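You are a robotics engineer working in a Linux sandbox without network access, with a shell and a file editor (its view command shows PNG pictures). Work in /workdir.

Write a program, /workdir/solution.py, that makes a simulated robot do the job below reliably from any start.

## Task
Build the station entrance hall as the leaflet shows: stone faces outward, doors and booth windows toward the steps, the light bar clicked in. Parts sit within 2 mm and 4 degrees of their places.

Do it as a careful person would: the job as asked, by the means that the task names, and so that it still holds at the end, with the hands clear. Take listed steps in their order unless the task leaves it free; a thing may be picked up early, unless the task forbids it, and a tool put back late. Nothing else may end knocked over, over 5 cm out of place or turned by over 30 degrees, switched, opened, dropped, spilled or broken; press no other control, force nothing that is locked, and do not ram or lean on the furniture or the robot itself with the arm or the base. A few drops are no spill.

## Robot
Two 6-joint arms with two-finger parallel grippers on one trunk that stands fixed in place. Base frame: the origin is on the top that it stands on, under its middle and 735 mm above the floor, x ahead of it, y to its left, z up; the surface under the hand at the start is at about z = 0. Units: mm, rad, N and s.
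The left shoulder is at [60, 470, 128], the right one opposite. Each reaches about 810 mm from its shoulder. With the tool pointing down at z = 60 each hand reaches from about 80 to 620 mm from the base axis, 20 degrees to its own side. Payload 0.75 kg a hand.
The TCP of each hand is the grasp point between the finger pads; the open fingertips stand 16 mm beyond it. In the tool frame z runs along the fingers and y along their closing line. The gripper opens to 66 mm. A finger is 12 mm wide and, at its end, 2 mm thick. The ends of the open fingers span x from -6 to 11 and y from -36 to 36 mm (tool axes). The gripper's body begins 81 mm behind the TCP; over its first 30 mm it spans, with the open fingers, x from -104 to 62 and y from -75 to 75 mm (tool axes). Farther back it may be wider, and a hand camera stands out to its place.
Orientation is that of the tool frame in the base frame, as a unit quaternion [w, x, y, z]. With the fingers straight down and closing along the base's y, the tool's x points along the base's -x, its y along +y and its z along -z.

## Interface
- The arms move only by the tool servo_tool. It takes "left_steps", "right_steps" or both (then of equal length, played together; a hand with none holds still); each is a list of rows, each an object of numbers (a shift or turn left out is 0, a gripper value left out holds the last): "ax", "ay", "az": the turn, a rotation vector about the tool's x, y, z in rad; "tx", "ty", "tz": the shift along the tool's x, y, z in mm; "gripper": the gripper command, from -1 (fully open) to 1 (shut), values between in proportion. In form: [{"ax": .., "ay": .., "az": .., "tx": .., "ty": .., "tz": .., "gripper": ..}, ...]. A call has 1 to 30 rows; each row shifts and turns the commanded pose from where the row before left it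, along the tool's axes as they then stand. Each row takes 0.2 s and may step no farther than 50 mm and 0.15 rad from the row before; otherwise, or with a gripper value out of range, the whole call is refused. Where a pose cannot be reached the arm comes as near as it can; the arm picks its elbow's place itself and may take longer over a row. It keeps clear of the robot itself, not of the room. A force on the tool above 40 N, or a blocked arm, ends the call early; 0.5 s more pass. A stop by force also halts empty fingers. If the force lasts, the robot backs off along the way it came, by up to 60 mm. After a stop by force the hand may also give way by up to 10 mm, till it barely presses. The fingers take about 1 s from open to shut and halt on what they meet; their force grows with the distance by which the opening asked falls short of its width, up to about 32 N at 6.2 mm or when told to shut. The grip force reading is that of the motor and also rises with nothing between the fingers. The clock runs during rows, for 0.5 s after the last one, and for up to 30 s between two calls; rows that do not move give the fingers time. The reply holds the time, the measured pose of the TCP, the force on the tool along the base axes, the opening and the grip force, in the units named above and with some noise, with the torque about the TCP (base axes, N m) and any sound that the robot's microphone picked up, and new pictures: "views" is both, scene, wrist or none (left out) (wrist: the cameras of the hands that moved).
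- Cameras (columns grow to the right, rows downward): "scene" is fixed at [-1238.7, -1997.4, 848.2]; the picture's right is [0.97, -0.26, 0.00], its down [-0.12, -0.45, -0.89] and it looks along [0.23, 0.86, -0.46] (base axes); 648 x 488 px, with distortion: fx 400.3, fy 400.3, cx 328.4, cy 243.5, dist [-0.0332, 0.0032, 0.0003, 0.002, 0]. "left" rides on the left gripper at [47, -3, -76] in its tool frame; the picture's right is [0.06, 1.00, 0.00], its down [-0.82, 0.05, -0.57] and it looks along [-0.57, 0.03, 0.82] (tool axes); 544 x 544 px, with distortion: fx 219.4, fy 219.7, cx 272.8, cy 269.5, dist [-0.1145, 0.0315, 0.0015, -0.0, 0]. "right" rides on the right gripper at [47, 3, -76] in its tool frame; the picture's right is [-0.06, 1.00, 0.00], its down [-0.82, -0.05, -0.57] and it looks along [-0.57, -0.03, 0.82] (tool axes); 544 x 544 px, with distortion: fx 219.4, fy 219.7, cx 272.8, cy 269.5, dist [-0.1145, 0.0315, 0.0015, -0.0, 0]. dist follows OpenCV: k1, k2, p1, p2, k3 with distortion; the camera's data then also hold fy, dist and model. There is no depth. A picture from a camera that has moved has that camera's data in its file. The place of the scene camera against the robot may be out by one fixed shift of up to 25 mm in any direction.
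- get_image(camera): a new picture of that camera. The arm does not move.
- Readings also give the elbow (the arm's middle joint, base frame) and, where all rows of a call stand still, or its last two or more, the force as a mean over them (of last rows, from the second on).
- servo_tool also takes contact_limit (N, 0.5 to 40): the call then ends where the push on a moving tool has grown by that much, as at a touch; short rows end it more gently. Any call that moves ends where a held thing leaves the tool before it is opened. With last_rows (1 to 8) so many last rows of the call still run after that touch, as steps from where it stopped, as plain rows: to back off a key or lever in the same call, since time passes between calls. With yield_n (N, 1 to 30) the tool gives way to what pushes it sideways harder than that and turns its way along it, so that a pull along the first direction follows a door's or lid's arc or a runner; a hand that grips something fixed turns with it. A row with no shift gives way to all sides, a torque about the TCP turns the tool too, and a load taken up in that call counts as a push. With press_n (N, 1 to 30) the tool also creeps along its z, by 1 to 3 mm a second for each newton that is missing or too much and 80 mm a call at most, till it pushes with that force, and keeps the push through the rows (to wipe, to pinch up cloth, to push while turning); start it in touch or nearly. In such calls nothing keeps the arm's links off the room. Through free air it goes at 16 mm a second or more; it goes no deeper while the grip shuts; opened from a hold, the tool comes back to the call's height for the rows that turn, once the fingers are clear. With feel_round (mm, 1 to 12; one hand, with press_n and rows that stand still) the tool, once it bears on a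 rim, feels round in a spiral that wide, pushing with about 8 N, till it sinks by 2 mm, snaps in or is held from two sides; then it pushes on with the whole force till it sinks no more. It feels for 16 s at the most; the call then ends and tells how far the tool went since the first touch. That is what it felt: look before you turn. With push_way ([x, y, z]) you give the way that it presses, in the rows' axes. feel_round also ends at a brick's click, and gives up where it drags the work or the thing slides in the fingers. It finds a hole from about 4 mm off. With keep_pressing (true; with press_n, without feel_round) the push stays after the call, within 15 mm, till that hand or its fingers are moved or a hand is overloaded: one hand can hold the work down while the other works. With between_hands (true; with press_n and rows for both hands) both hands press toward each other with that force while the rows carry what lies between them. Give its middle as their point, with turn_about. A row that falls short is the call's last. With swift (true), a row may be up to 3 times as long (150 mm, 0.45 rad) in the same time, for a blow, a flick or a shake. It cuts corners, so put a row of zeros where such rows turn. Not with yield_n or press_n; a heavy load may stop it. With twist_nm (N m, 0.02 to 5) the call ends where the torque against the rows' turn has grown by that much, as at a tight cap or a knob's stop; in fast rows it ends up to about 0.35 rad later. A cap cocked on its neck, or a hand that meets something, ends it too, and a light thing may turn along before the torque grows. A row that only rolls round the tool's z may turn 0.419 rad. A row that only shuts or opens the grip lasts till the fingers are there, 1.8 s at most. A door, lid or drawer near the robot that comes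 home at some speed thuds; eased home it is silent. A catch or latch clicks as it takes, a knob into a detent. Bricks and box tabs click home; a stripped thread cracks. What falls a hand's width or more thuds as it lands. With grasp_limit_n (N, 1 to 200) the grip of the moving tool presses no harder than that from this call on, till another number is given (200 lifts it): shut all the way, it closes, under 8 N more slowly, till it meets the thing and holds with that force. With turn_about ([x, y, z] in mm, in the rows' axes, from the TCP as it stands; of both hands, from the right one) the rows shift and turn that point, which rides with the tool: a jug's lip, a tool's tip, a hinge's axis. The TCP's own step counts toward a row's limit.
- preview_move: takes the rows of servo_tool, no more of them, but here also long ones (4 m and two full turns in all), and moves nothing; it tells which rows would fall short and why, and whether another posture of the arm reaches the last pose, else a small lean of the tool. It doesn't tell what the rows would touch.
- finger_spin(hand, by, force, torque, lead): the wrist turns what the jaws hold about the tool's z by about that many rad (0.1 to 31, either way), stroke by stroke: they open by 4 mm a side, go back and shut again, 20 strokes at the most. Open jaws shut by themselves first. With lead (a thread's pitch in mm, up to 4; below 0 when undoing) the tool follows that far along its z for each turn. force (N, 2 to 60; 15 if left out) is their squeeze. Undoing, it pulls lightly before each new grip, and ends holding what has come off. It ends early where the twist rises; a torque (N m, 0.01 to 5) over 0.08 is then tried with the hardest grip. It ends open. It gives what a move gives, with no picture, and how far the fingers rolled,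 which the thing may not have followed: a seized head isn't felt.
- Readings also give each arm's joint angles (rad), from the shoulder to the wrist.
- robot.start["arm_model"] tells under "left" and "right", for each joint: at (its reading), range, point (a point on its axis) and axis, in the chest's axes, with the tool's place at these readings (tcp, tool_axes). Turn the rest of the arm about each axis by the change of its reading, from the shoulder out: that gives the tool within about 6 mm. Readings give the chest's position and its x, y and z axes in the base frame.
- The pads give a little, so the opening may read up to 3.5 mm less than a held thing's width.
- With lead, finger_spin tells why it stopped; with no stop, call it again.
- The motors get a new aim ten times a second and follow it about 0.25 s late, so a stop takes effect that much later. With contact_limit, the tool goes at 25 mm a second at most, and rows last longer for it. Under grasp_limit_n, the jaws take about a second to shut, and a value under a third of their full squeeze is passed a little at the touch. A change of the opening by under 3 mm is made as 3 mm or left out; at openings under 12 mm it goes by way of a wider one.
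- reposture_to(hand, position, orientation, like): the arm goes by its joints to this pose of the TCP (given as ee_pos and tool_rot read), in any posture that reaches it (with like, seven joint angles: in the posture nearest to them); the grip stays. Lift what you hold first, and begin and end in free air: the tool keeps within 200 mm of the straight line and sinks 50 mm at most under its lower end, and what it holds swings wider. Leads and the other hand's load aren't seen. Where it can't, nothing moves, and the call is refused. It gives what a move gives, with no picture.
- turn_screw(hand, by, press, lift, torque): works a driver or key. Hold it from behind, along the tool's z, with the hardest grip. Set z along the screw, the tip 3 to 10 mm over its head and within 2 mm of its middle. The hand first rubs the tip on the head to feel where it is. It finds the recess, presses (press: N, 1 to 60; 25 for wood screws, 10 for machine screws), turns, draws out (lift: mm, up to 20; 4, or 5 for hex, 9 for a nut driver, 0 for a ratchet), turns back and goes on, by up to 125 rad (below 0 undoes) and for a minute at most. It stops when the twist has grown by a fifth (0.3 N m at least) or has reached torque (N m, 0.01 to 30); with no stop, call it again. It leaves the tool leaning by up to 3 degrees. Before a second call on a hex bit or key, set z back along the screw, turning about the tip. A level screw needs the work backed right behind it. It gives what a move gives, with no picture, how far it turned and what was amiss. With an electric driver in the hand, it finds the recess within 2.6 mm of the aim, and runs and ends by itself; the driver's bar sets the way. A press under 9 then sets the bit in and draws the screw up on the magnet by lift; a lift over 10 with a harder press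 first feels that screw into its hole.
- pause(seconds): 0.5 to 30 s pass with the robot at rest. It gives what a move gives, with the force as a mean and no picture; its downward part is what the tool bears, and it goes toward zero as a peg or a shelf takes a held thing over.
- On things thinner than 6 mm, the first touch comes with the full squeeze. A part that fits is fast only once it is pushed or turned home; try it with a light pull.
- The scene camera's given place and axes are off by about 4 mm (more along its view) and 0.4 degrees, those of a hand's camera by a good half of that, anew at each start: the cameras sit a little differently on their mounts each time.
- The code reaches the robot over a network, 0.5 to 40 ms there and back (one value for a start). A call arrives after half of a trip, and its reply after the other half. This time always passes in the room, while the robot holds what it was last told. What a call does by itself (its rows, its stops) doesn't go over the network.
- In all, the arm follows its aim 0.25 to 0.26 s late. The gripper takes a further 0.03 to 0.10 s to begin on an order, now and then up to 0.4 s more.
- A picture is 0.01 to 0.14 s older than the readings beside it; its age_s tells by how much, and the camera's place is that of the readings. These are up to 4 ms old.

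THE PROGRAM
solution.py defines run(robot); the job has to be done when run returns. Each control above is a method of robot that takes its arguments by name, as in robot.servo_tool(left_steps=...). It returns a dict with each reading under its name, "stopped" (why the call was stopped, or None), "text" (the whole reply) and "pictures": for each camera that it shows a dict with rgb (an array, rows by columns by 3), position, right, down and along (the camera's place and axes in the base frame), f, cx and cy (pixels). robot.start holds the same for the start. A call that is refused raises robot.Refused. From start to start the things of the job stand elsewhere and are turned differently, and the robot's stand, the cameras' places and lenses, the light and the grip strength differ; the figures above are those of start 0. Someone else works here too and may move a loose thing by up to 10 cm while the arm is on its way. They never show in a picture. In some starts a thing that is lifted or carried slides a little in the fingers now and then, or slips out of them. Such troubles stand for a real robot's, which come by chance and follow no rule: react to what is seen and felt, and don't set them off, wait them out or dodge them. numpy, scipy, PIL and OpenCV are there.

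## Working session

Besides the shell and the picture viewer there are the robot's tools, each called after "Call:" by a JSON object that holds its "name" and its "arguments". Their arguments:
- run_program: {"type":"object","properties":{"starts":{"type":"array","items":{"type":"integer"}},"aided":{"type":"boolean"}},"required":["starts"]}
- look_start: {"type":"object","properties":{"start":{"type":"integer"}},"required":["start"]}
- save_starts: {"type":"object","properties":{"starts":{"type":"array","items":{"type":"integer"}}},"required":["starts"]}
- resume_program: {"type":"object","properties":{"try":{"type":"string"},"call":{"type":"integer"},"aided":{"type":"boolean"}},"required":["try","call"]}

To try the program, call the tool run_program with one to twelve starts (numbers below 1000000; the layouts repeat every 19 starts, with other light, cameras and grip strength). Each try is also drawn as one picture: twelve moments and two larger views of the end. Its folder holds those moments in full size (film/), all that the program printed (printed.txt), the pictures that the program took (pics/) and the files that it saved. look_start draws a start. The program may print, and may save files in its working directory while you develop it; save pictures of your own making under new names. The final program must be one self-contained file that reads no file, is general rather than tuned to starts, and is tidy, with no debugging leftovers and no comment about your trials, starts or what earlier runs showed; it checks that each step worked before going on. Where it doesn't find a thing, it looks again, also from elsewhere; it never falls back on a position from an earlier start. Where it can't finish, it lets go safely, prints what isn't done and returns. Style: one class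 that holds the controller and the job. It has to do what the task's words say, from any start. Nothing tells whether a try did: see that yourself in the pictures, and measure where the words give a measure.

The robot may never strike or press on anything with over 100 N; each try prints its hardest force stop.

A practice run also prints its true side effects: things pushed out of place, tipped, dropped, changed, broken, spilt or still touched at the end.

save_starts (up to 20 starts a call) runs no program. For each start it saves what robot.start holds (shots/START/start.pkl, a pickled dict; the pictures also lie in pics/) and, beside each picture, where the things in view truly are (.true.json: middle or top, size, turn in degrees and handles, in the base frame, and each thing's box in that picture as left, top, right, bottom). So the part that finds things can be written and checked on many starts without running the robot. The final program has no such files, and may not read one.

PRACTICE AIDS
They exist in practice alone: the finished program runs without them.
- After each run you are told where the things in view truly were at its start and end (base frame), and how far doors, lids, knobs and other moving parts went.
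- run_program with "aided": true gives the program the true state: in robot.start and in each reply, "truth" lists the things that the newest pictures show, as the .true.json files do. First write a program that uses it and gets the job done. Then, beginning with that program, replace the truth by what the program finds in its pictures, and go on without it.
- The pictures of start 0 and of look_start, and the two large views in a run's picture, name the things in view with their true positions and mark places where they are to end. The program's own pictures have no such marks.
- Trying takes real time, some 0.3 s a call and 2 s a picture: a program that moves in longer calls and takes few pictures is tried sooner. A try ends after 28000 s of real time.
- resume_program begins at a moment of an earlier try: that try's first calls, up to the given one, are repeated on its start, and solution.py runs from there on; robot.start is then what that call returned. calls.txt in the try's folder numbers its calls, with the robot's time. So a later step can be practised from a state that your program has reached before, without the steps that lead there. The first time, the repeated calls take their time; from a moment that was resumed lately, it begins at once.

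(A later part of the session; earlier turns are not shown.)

View /workdir/runs/052_start172/film.png

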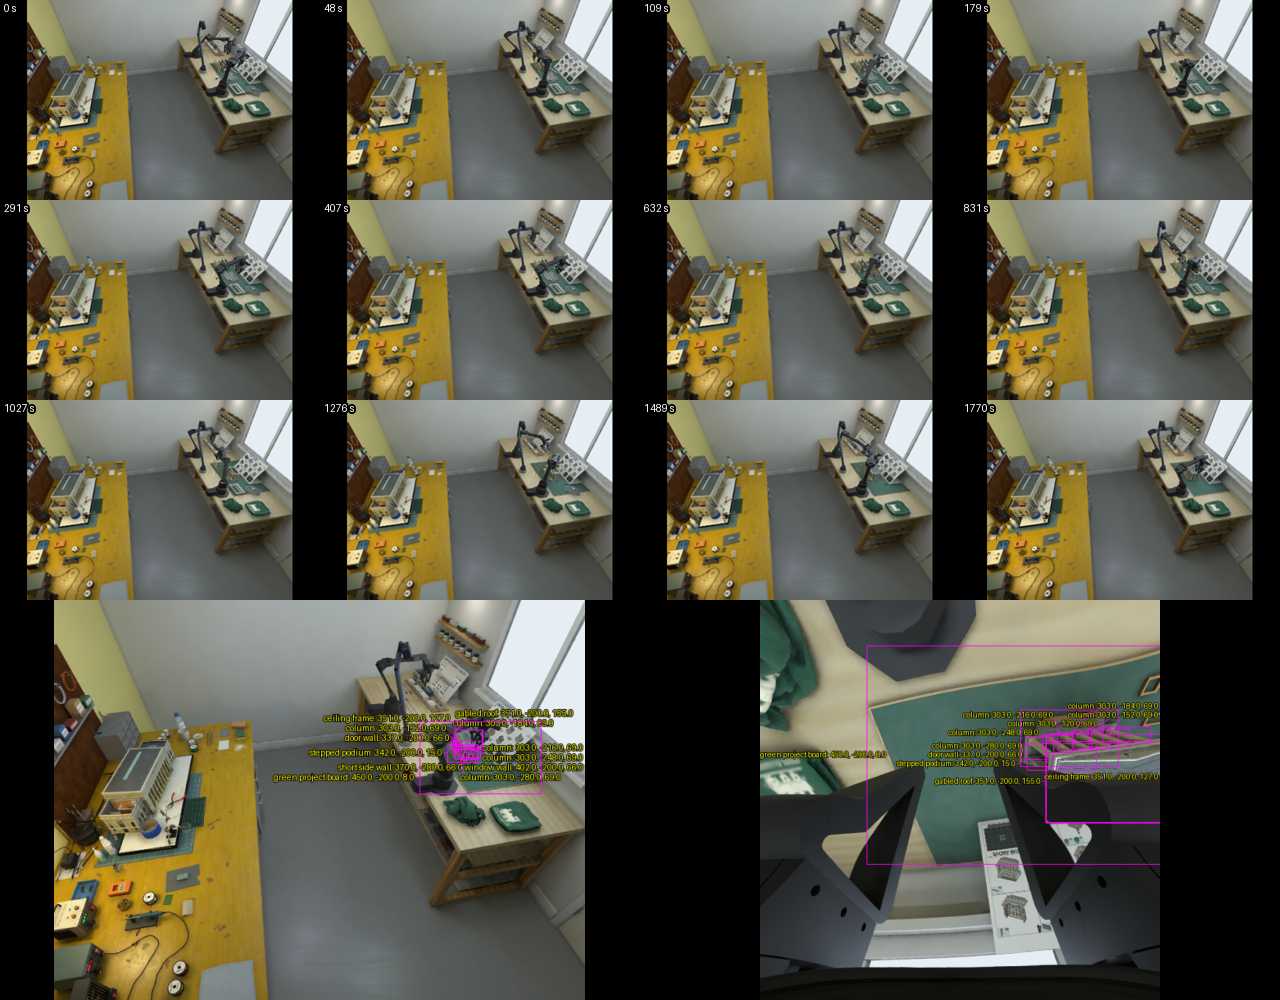

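View /workdir/tmp/mbooth.png

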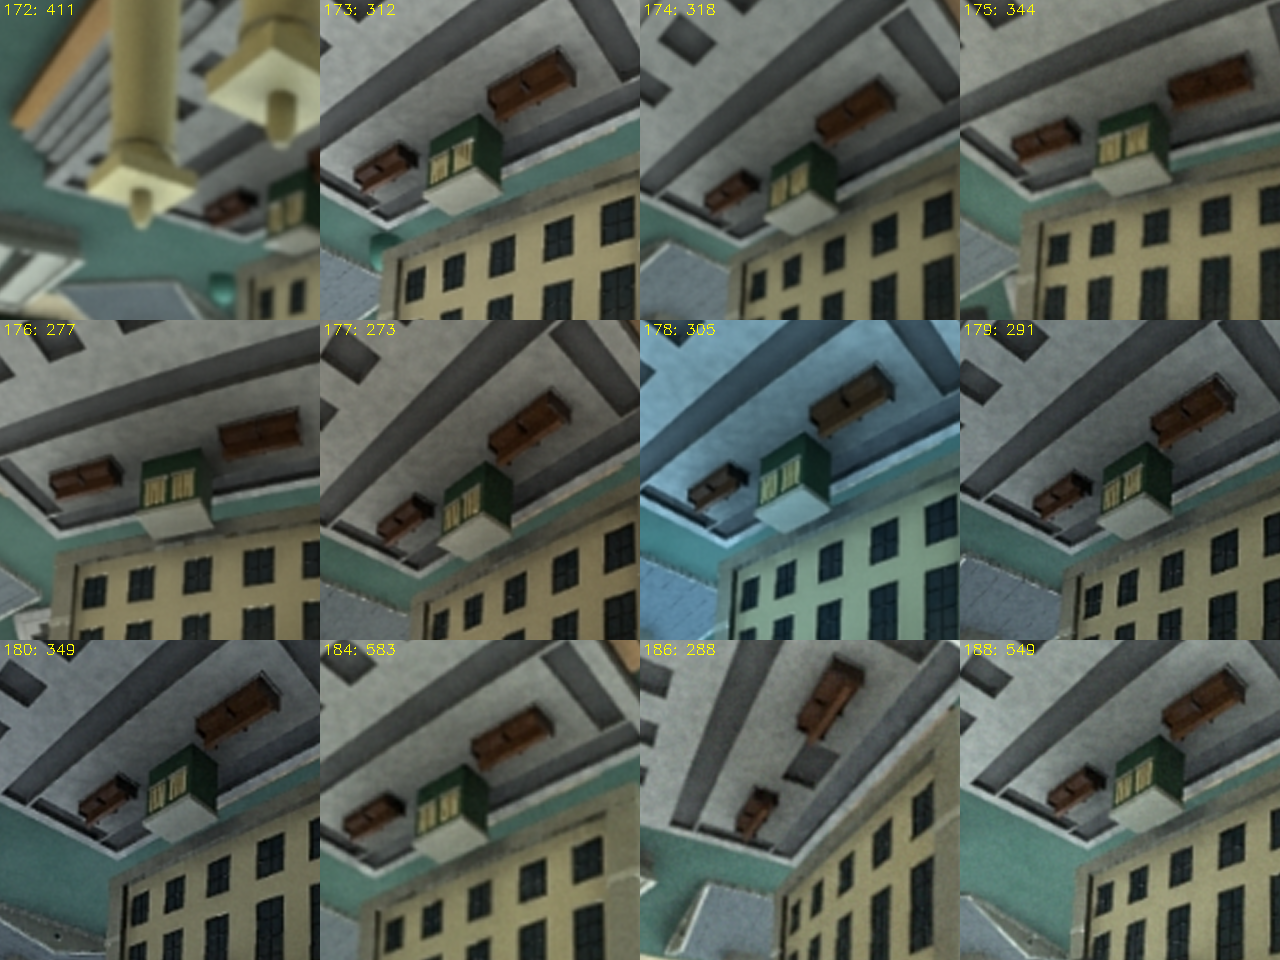

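View /workdir/tmp/mbar.png

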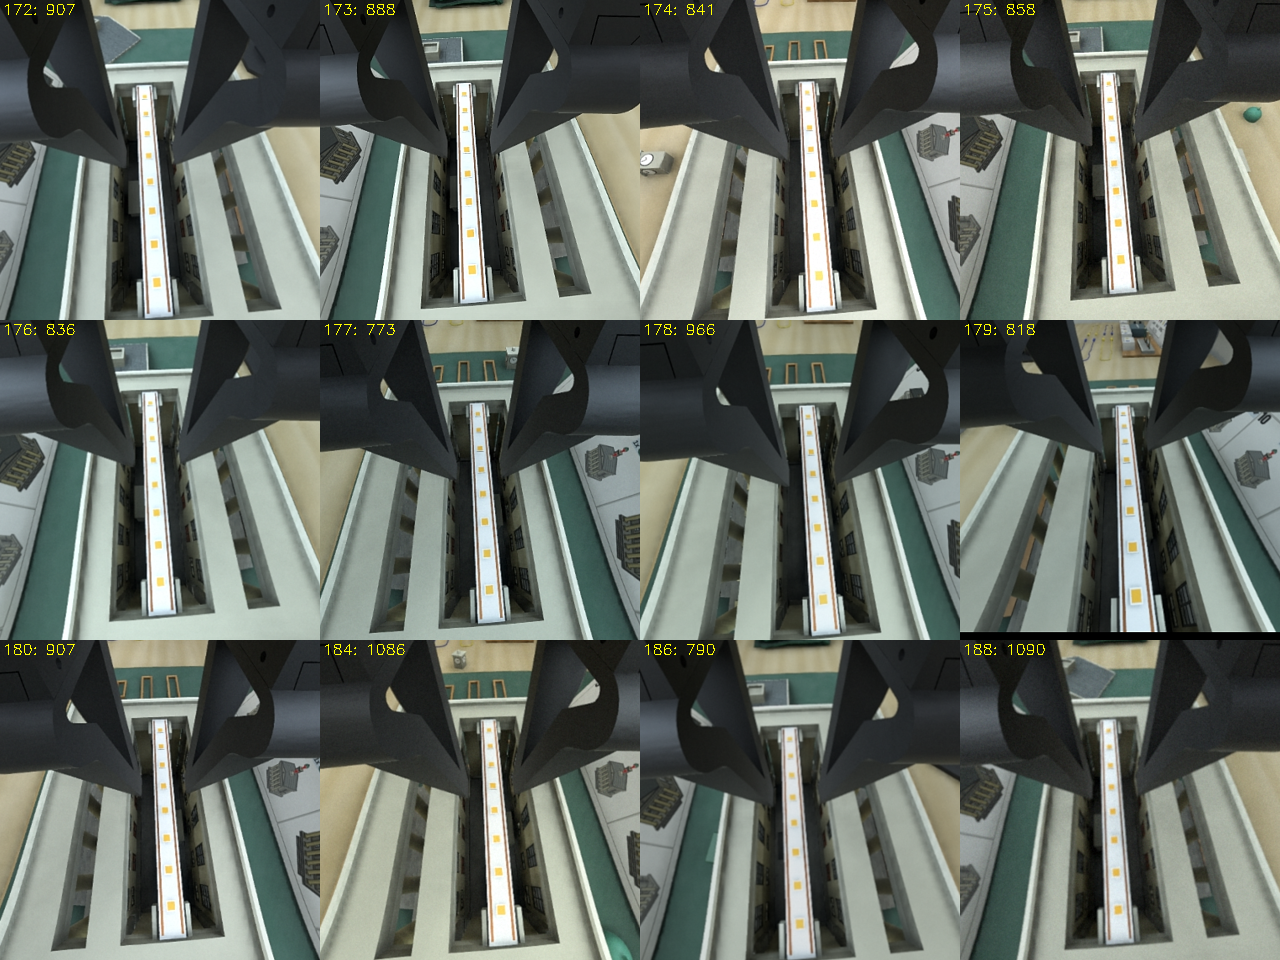

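```bash
cd /workdir && cat runs/052_start186/printed.txt; python tmp/seq.py 052_start186 "" 215 420 30 378 -300 30 80
```

```text
(no output)
```

View /workdir/tmp/m.png

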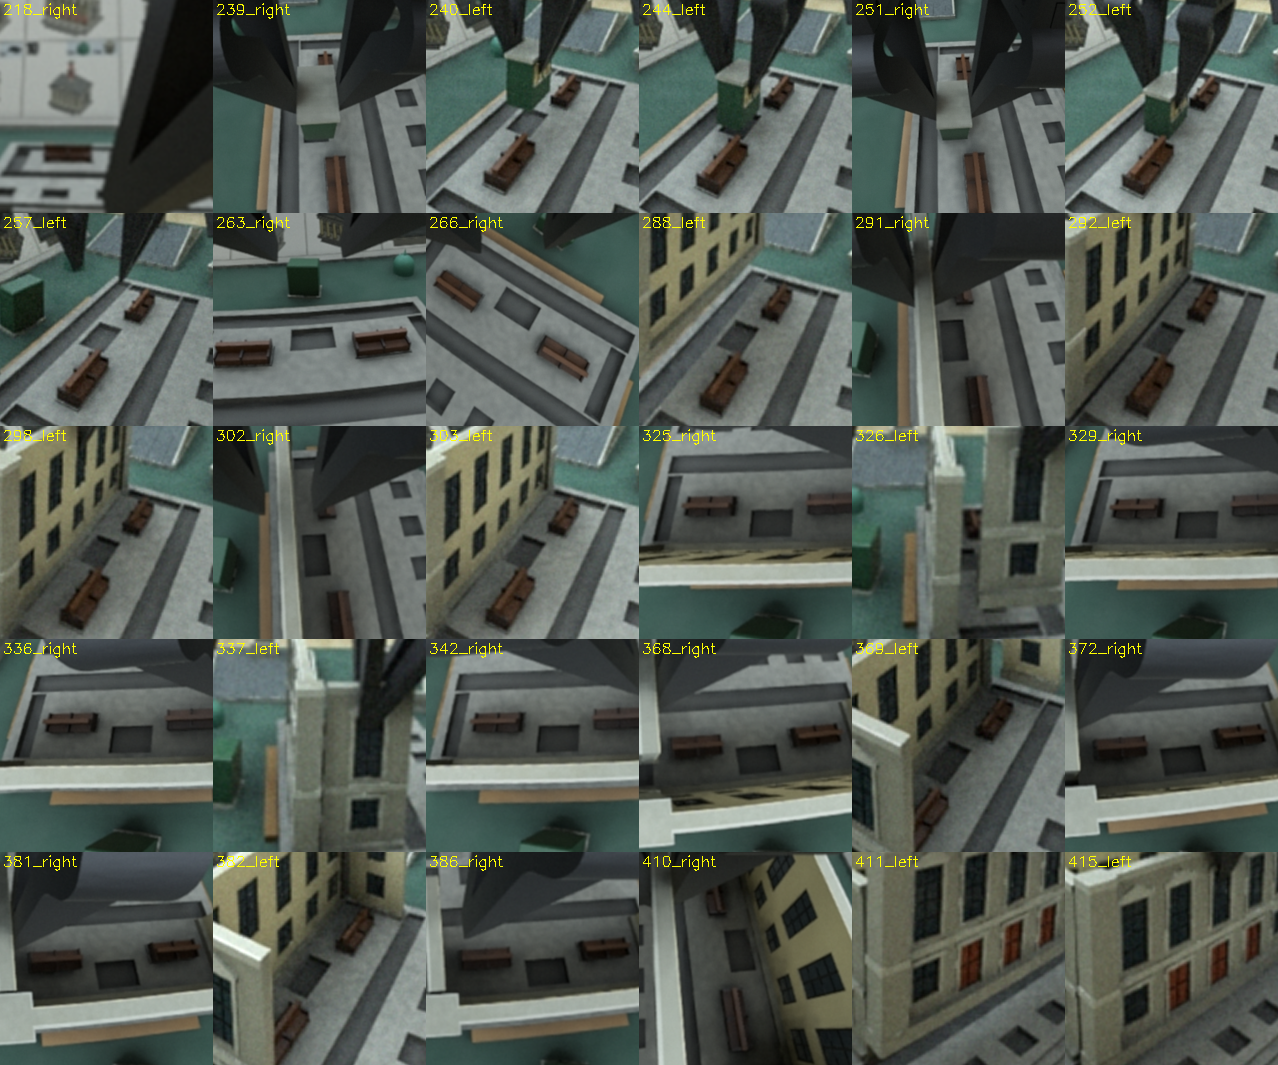

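```bash
cd /workdir; sed -n 225,270p runs/052_start186/calls.txt | tr '\n' ';'; ls runs/052_start186/pics | grep png | sed -n 60,90p | tr '\n' ' '
```

```text
## 049: 12/12 aided (129-140), src_c17 = solution_050.py (final form). tmp/stub.py = harness stub
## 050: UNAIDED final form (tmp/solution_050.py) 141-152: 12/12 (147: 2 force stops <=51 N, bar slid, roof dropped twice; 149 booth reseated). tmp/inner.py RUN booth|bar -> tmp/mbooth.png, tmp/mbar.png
225 342.7 s servo_tool;226 342.8 s get_image;227 342.8 s get_image;228 344.5 s preview_move;229 350.2 s servo_tool;230 350.3 s preview_move;231 355.4 s servo_tool;232 355.5 s get_image;233 355.9 s preview_move;234 360.2 s servo_tool;235 360.2 s get_image;236 363.1 s servo_tool;237 364.8 s servo_tool;238 365.0 s preview_move;239 369.3 s servo_tool;240 369.3 s get_image;241 370.4 s servo_tool;242 371.3 s servo_tool;243 372.2 s servo_tool;244 373.4 s servo_tool;245 373.4 s get_image;246 374.6 s servo_tool;247 375.7 s servo_tool;248 377.0 s servo_tool;249 377.9 s preview_move;250 384.4 s servo_tool;251 389.9 s servo_tool;252 390.7 s preview_move;253 396.3 s servo_tool;254 396.4 s get_image;255 396.4 s get_image;256 399.1 s servo_tool;257 400.0 s servo_tool;258 400.1 s get_image;259 400.1 s get_image;260 402.7 s servo_tool;261 403.5 s servo_tool;262 404.6 s servo_tool;263 405.5 s servo_tool;264 405.5 s get_image;265 405.6 s get_image;266 407.9 s servo_tool;267 408.8 s servo_tool;268 410.1 s servo_tool;269 410.1 s get_image;270 410.2 s get_image;243_right.png 244_left.png 251_right.png 252_left.png 256_right.png 257_left.png 263_right.png 266_right.png 272_right.png 277_right.png 287_right.png 288_left.png 291_right.png 292_left.png 297_right.png 298_left.png 302_right.png 303_left.png 311_right.png 315_right.png 325_right.png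 326_left.png 329_right.png 330_left.png 336_right.png 337_left.png 342_right.png 343_left.png 350_right.png 354_right.png 368_right.png 
```

```bash
cd /workdir && ls dev src tmp/*.py | head -150 | tr '\n' ' '; cat tmp/stub.py; wc -l dev/*.py; python tmp/seq.py 052_start186 "" 238 258 12 382 -300 45 45
```

```text
tmp/all.py tmp/ba.py tmp/ba2.py tmp/bench.py tmp/bfit.py tmp/bias.py tmp/bl.py tmp/body.py tmp/body2.py tmp/body3.py tmp/cal.py tmp/cal2.py tmp/calls.py tmp/cams.py tmp/cfit.py tmp/cs.py tmp/cu.py tmp/det.py tmp/dist.py tmp/e.py tmp/end.py tmp/faces.py tmp/fing.py tmp/fitall.py tmp/gb.py tmp/gbr.py tmp/gbs.py tmp/ge.py tmp/gm.py tmp/gm2.py tmp/gt.py tmp/gv.py tmp/gw.py tmp/hand.py tmp/ids.py tmp/inner.py tmp/ins.py tmp/jt.py tmp/kin0.py tmp/kp.py tmp/lg.py tmp/lib.py tmp/loc6.py tmp/mf2.py tmp/mfit.py tmp/mont.py tmp/odd.py tmp/off.py tmp/or1.py tmp/or2.py tmp/ortho.py tmp/ov.py tmp/ovl.py tmp/p1.py tmp/pfit.py tmp/pl.py tmp/pl2.py tmp/plan.py tmp/q1.py tmp/q2.py tmp/q3.py tmp/q4.py tmp/q5.py tmp/q6.py tmp/q7.py tmp/q8.py tmp/rel.py tmp/replay.py tmp/seq.py tmp/show.py tmp/slide.py tmp/solution_035.py tmp/solution_044.py tmp/solution_046.py tmp/solution_048.py tmp/solution_050.py tmp/solution_c14.py tmp/stub.py tmp/sum.py tmp/t.py tmp/t1.py tmp/t2.py tmp/t3.py tmp/t4.py tmp/t5.py tmp/when.py  dev: __pycache__ build.py data.py ex.py geo.py harness.py kin.py lab.py parts.py shapes.py sub.py survey_probe.py  src: a_geometry.py b_shapes.py c_parts.py c_steps.py d_vision.py d_vision2.py e_control.py f_plan.py g_find.py h_survey.py i_handle.py j_job.py import sys; sys.path.insert(0,'/workdir/dev')
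from harness import *
def job(b):
    LIMITS.update(wall=7000,troubles=12,total=10,cpu=1400); b.build()
def run(robot): main(robot,job)
   15 dev/build.py
    9 dev/data.py
   52 dev/ex.py
   32 dev/geo.py
  191 dev/harness.py
   20 dev/kin.py
   99 dev/lab.py
   19 dev/parts.py
  110 dev/shapes.py
    4 dev/sub.py
   25 dev/survey_probe.py
  576 total
```

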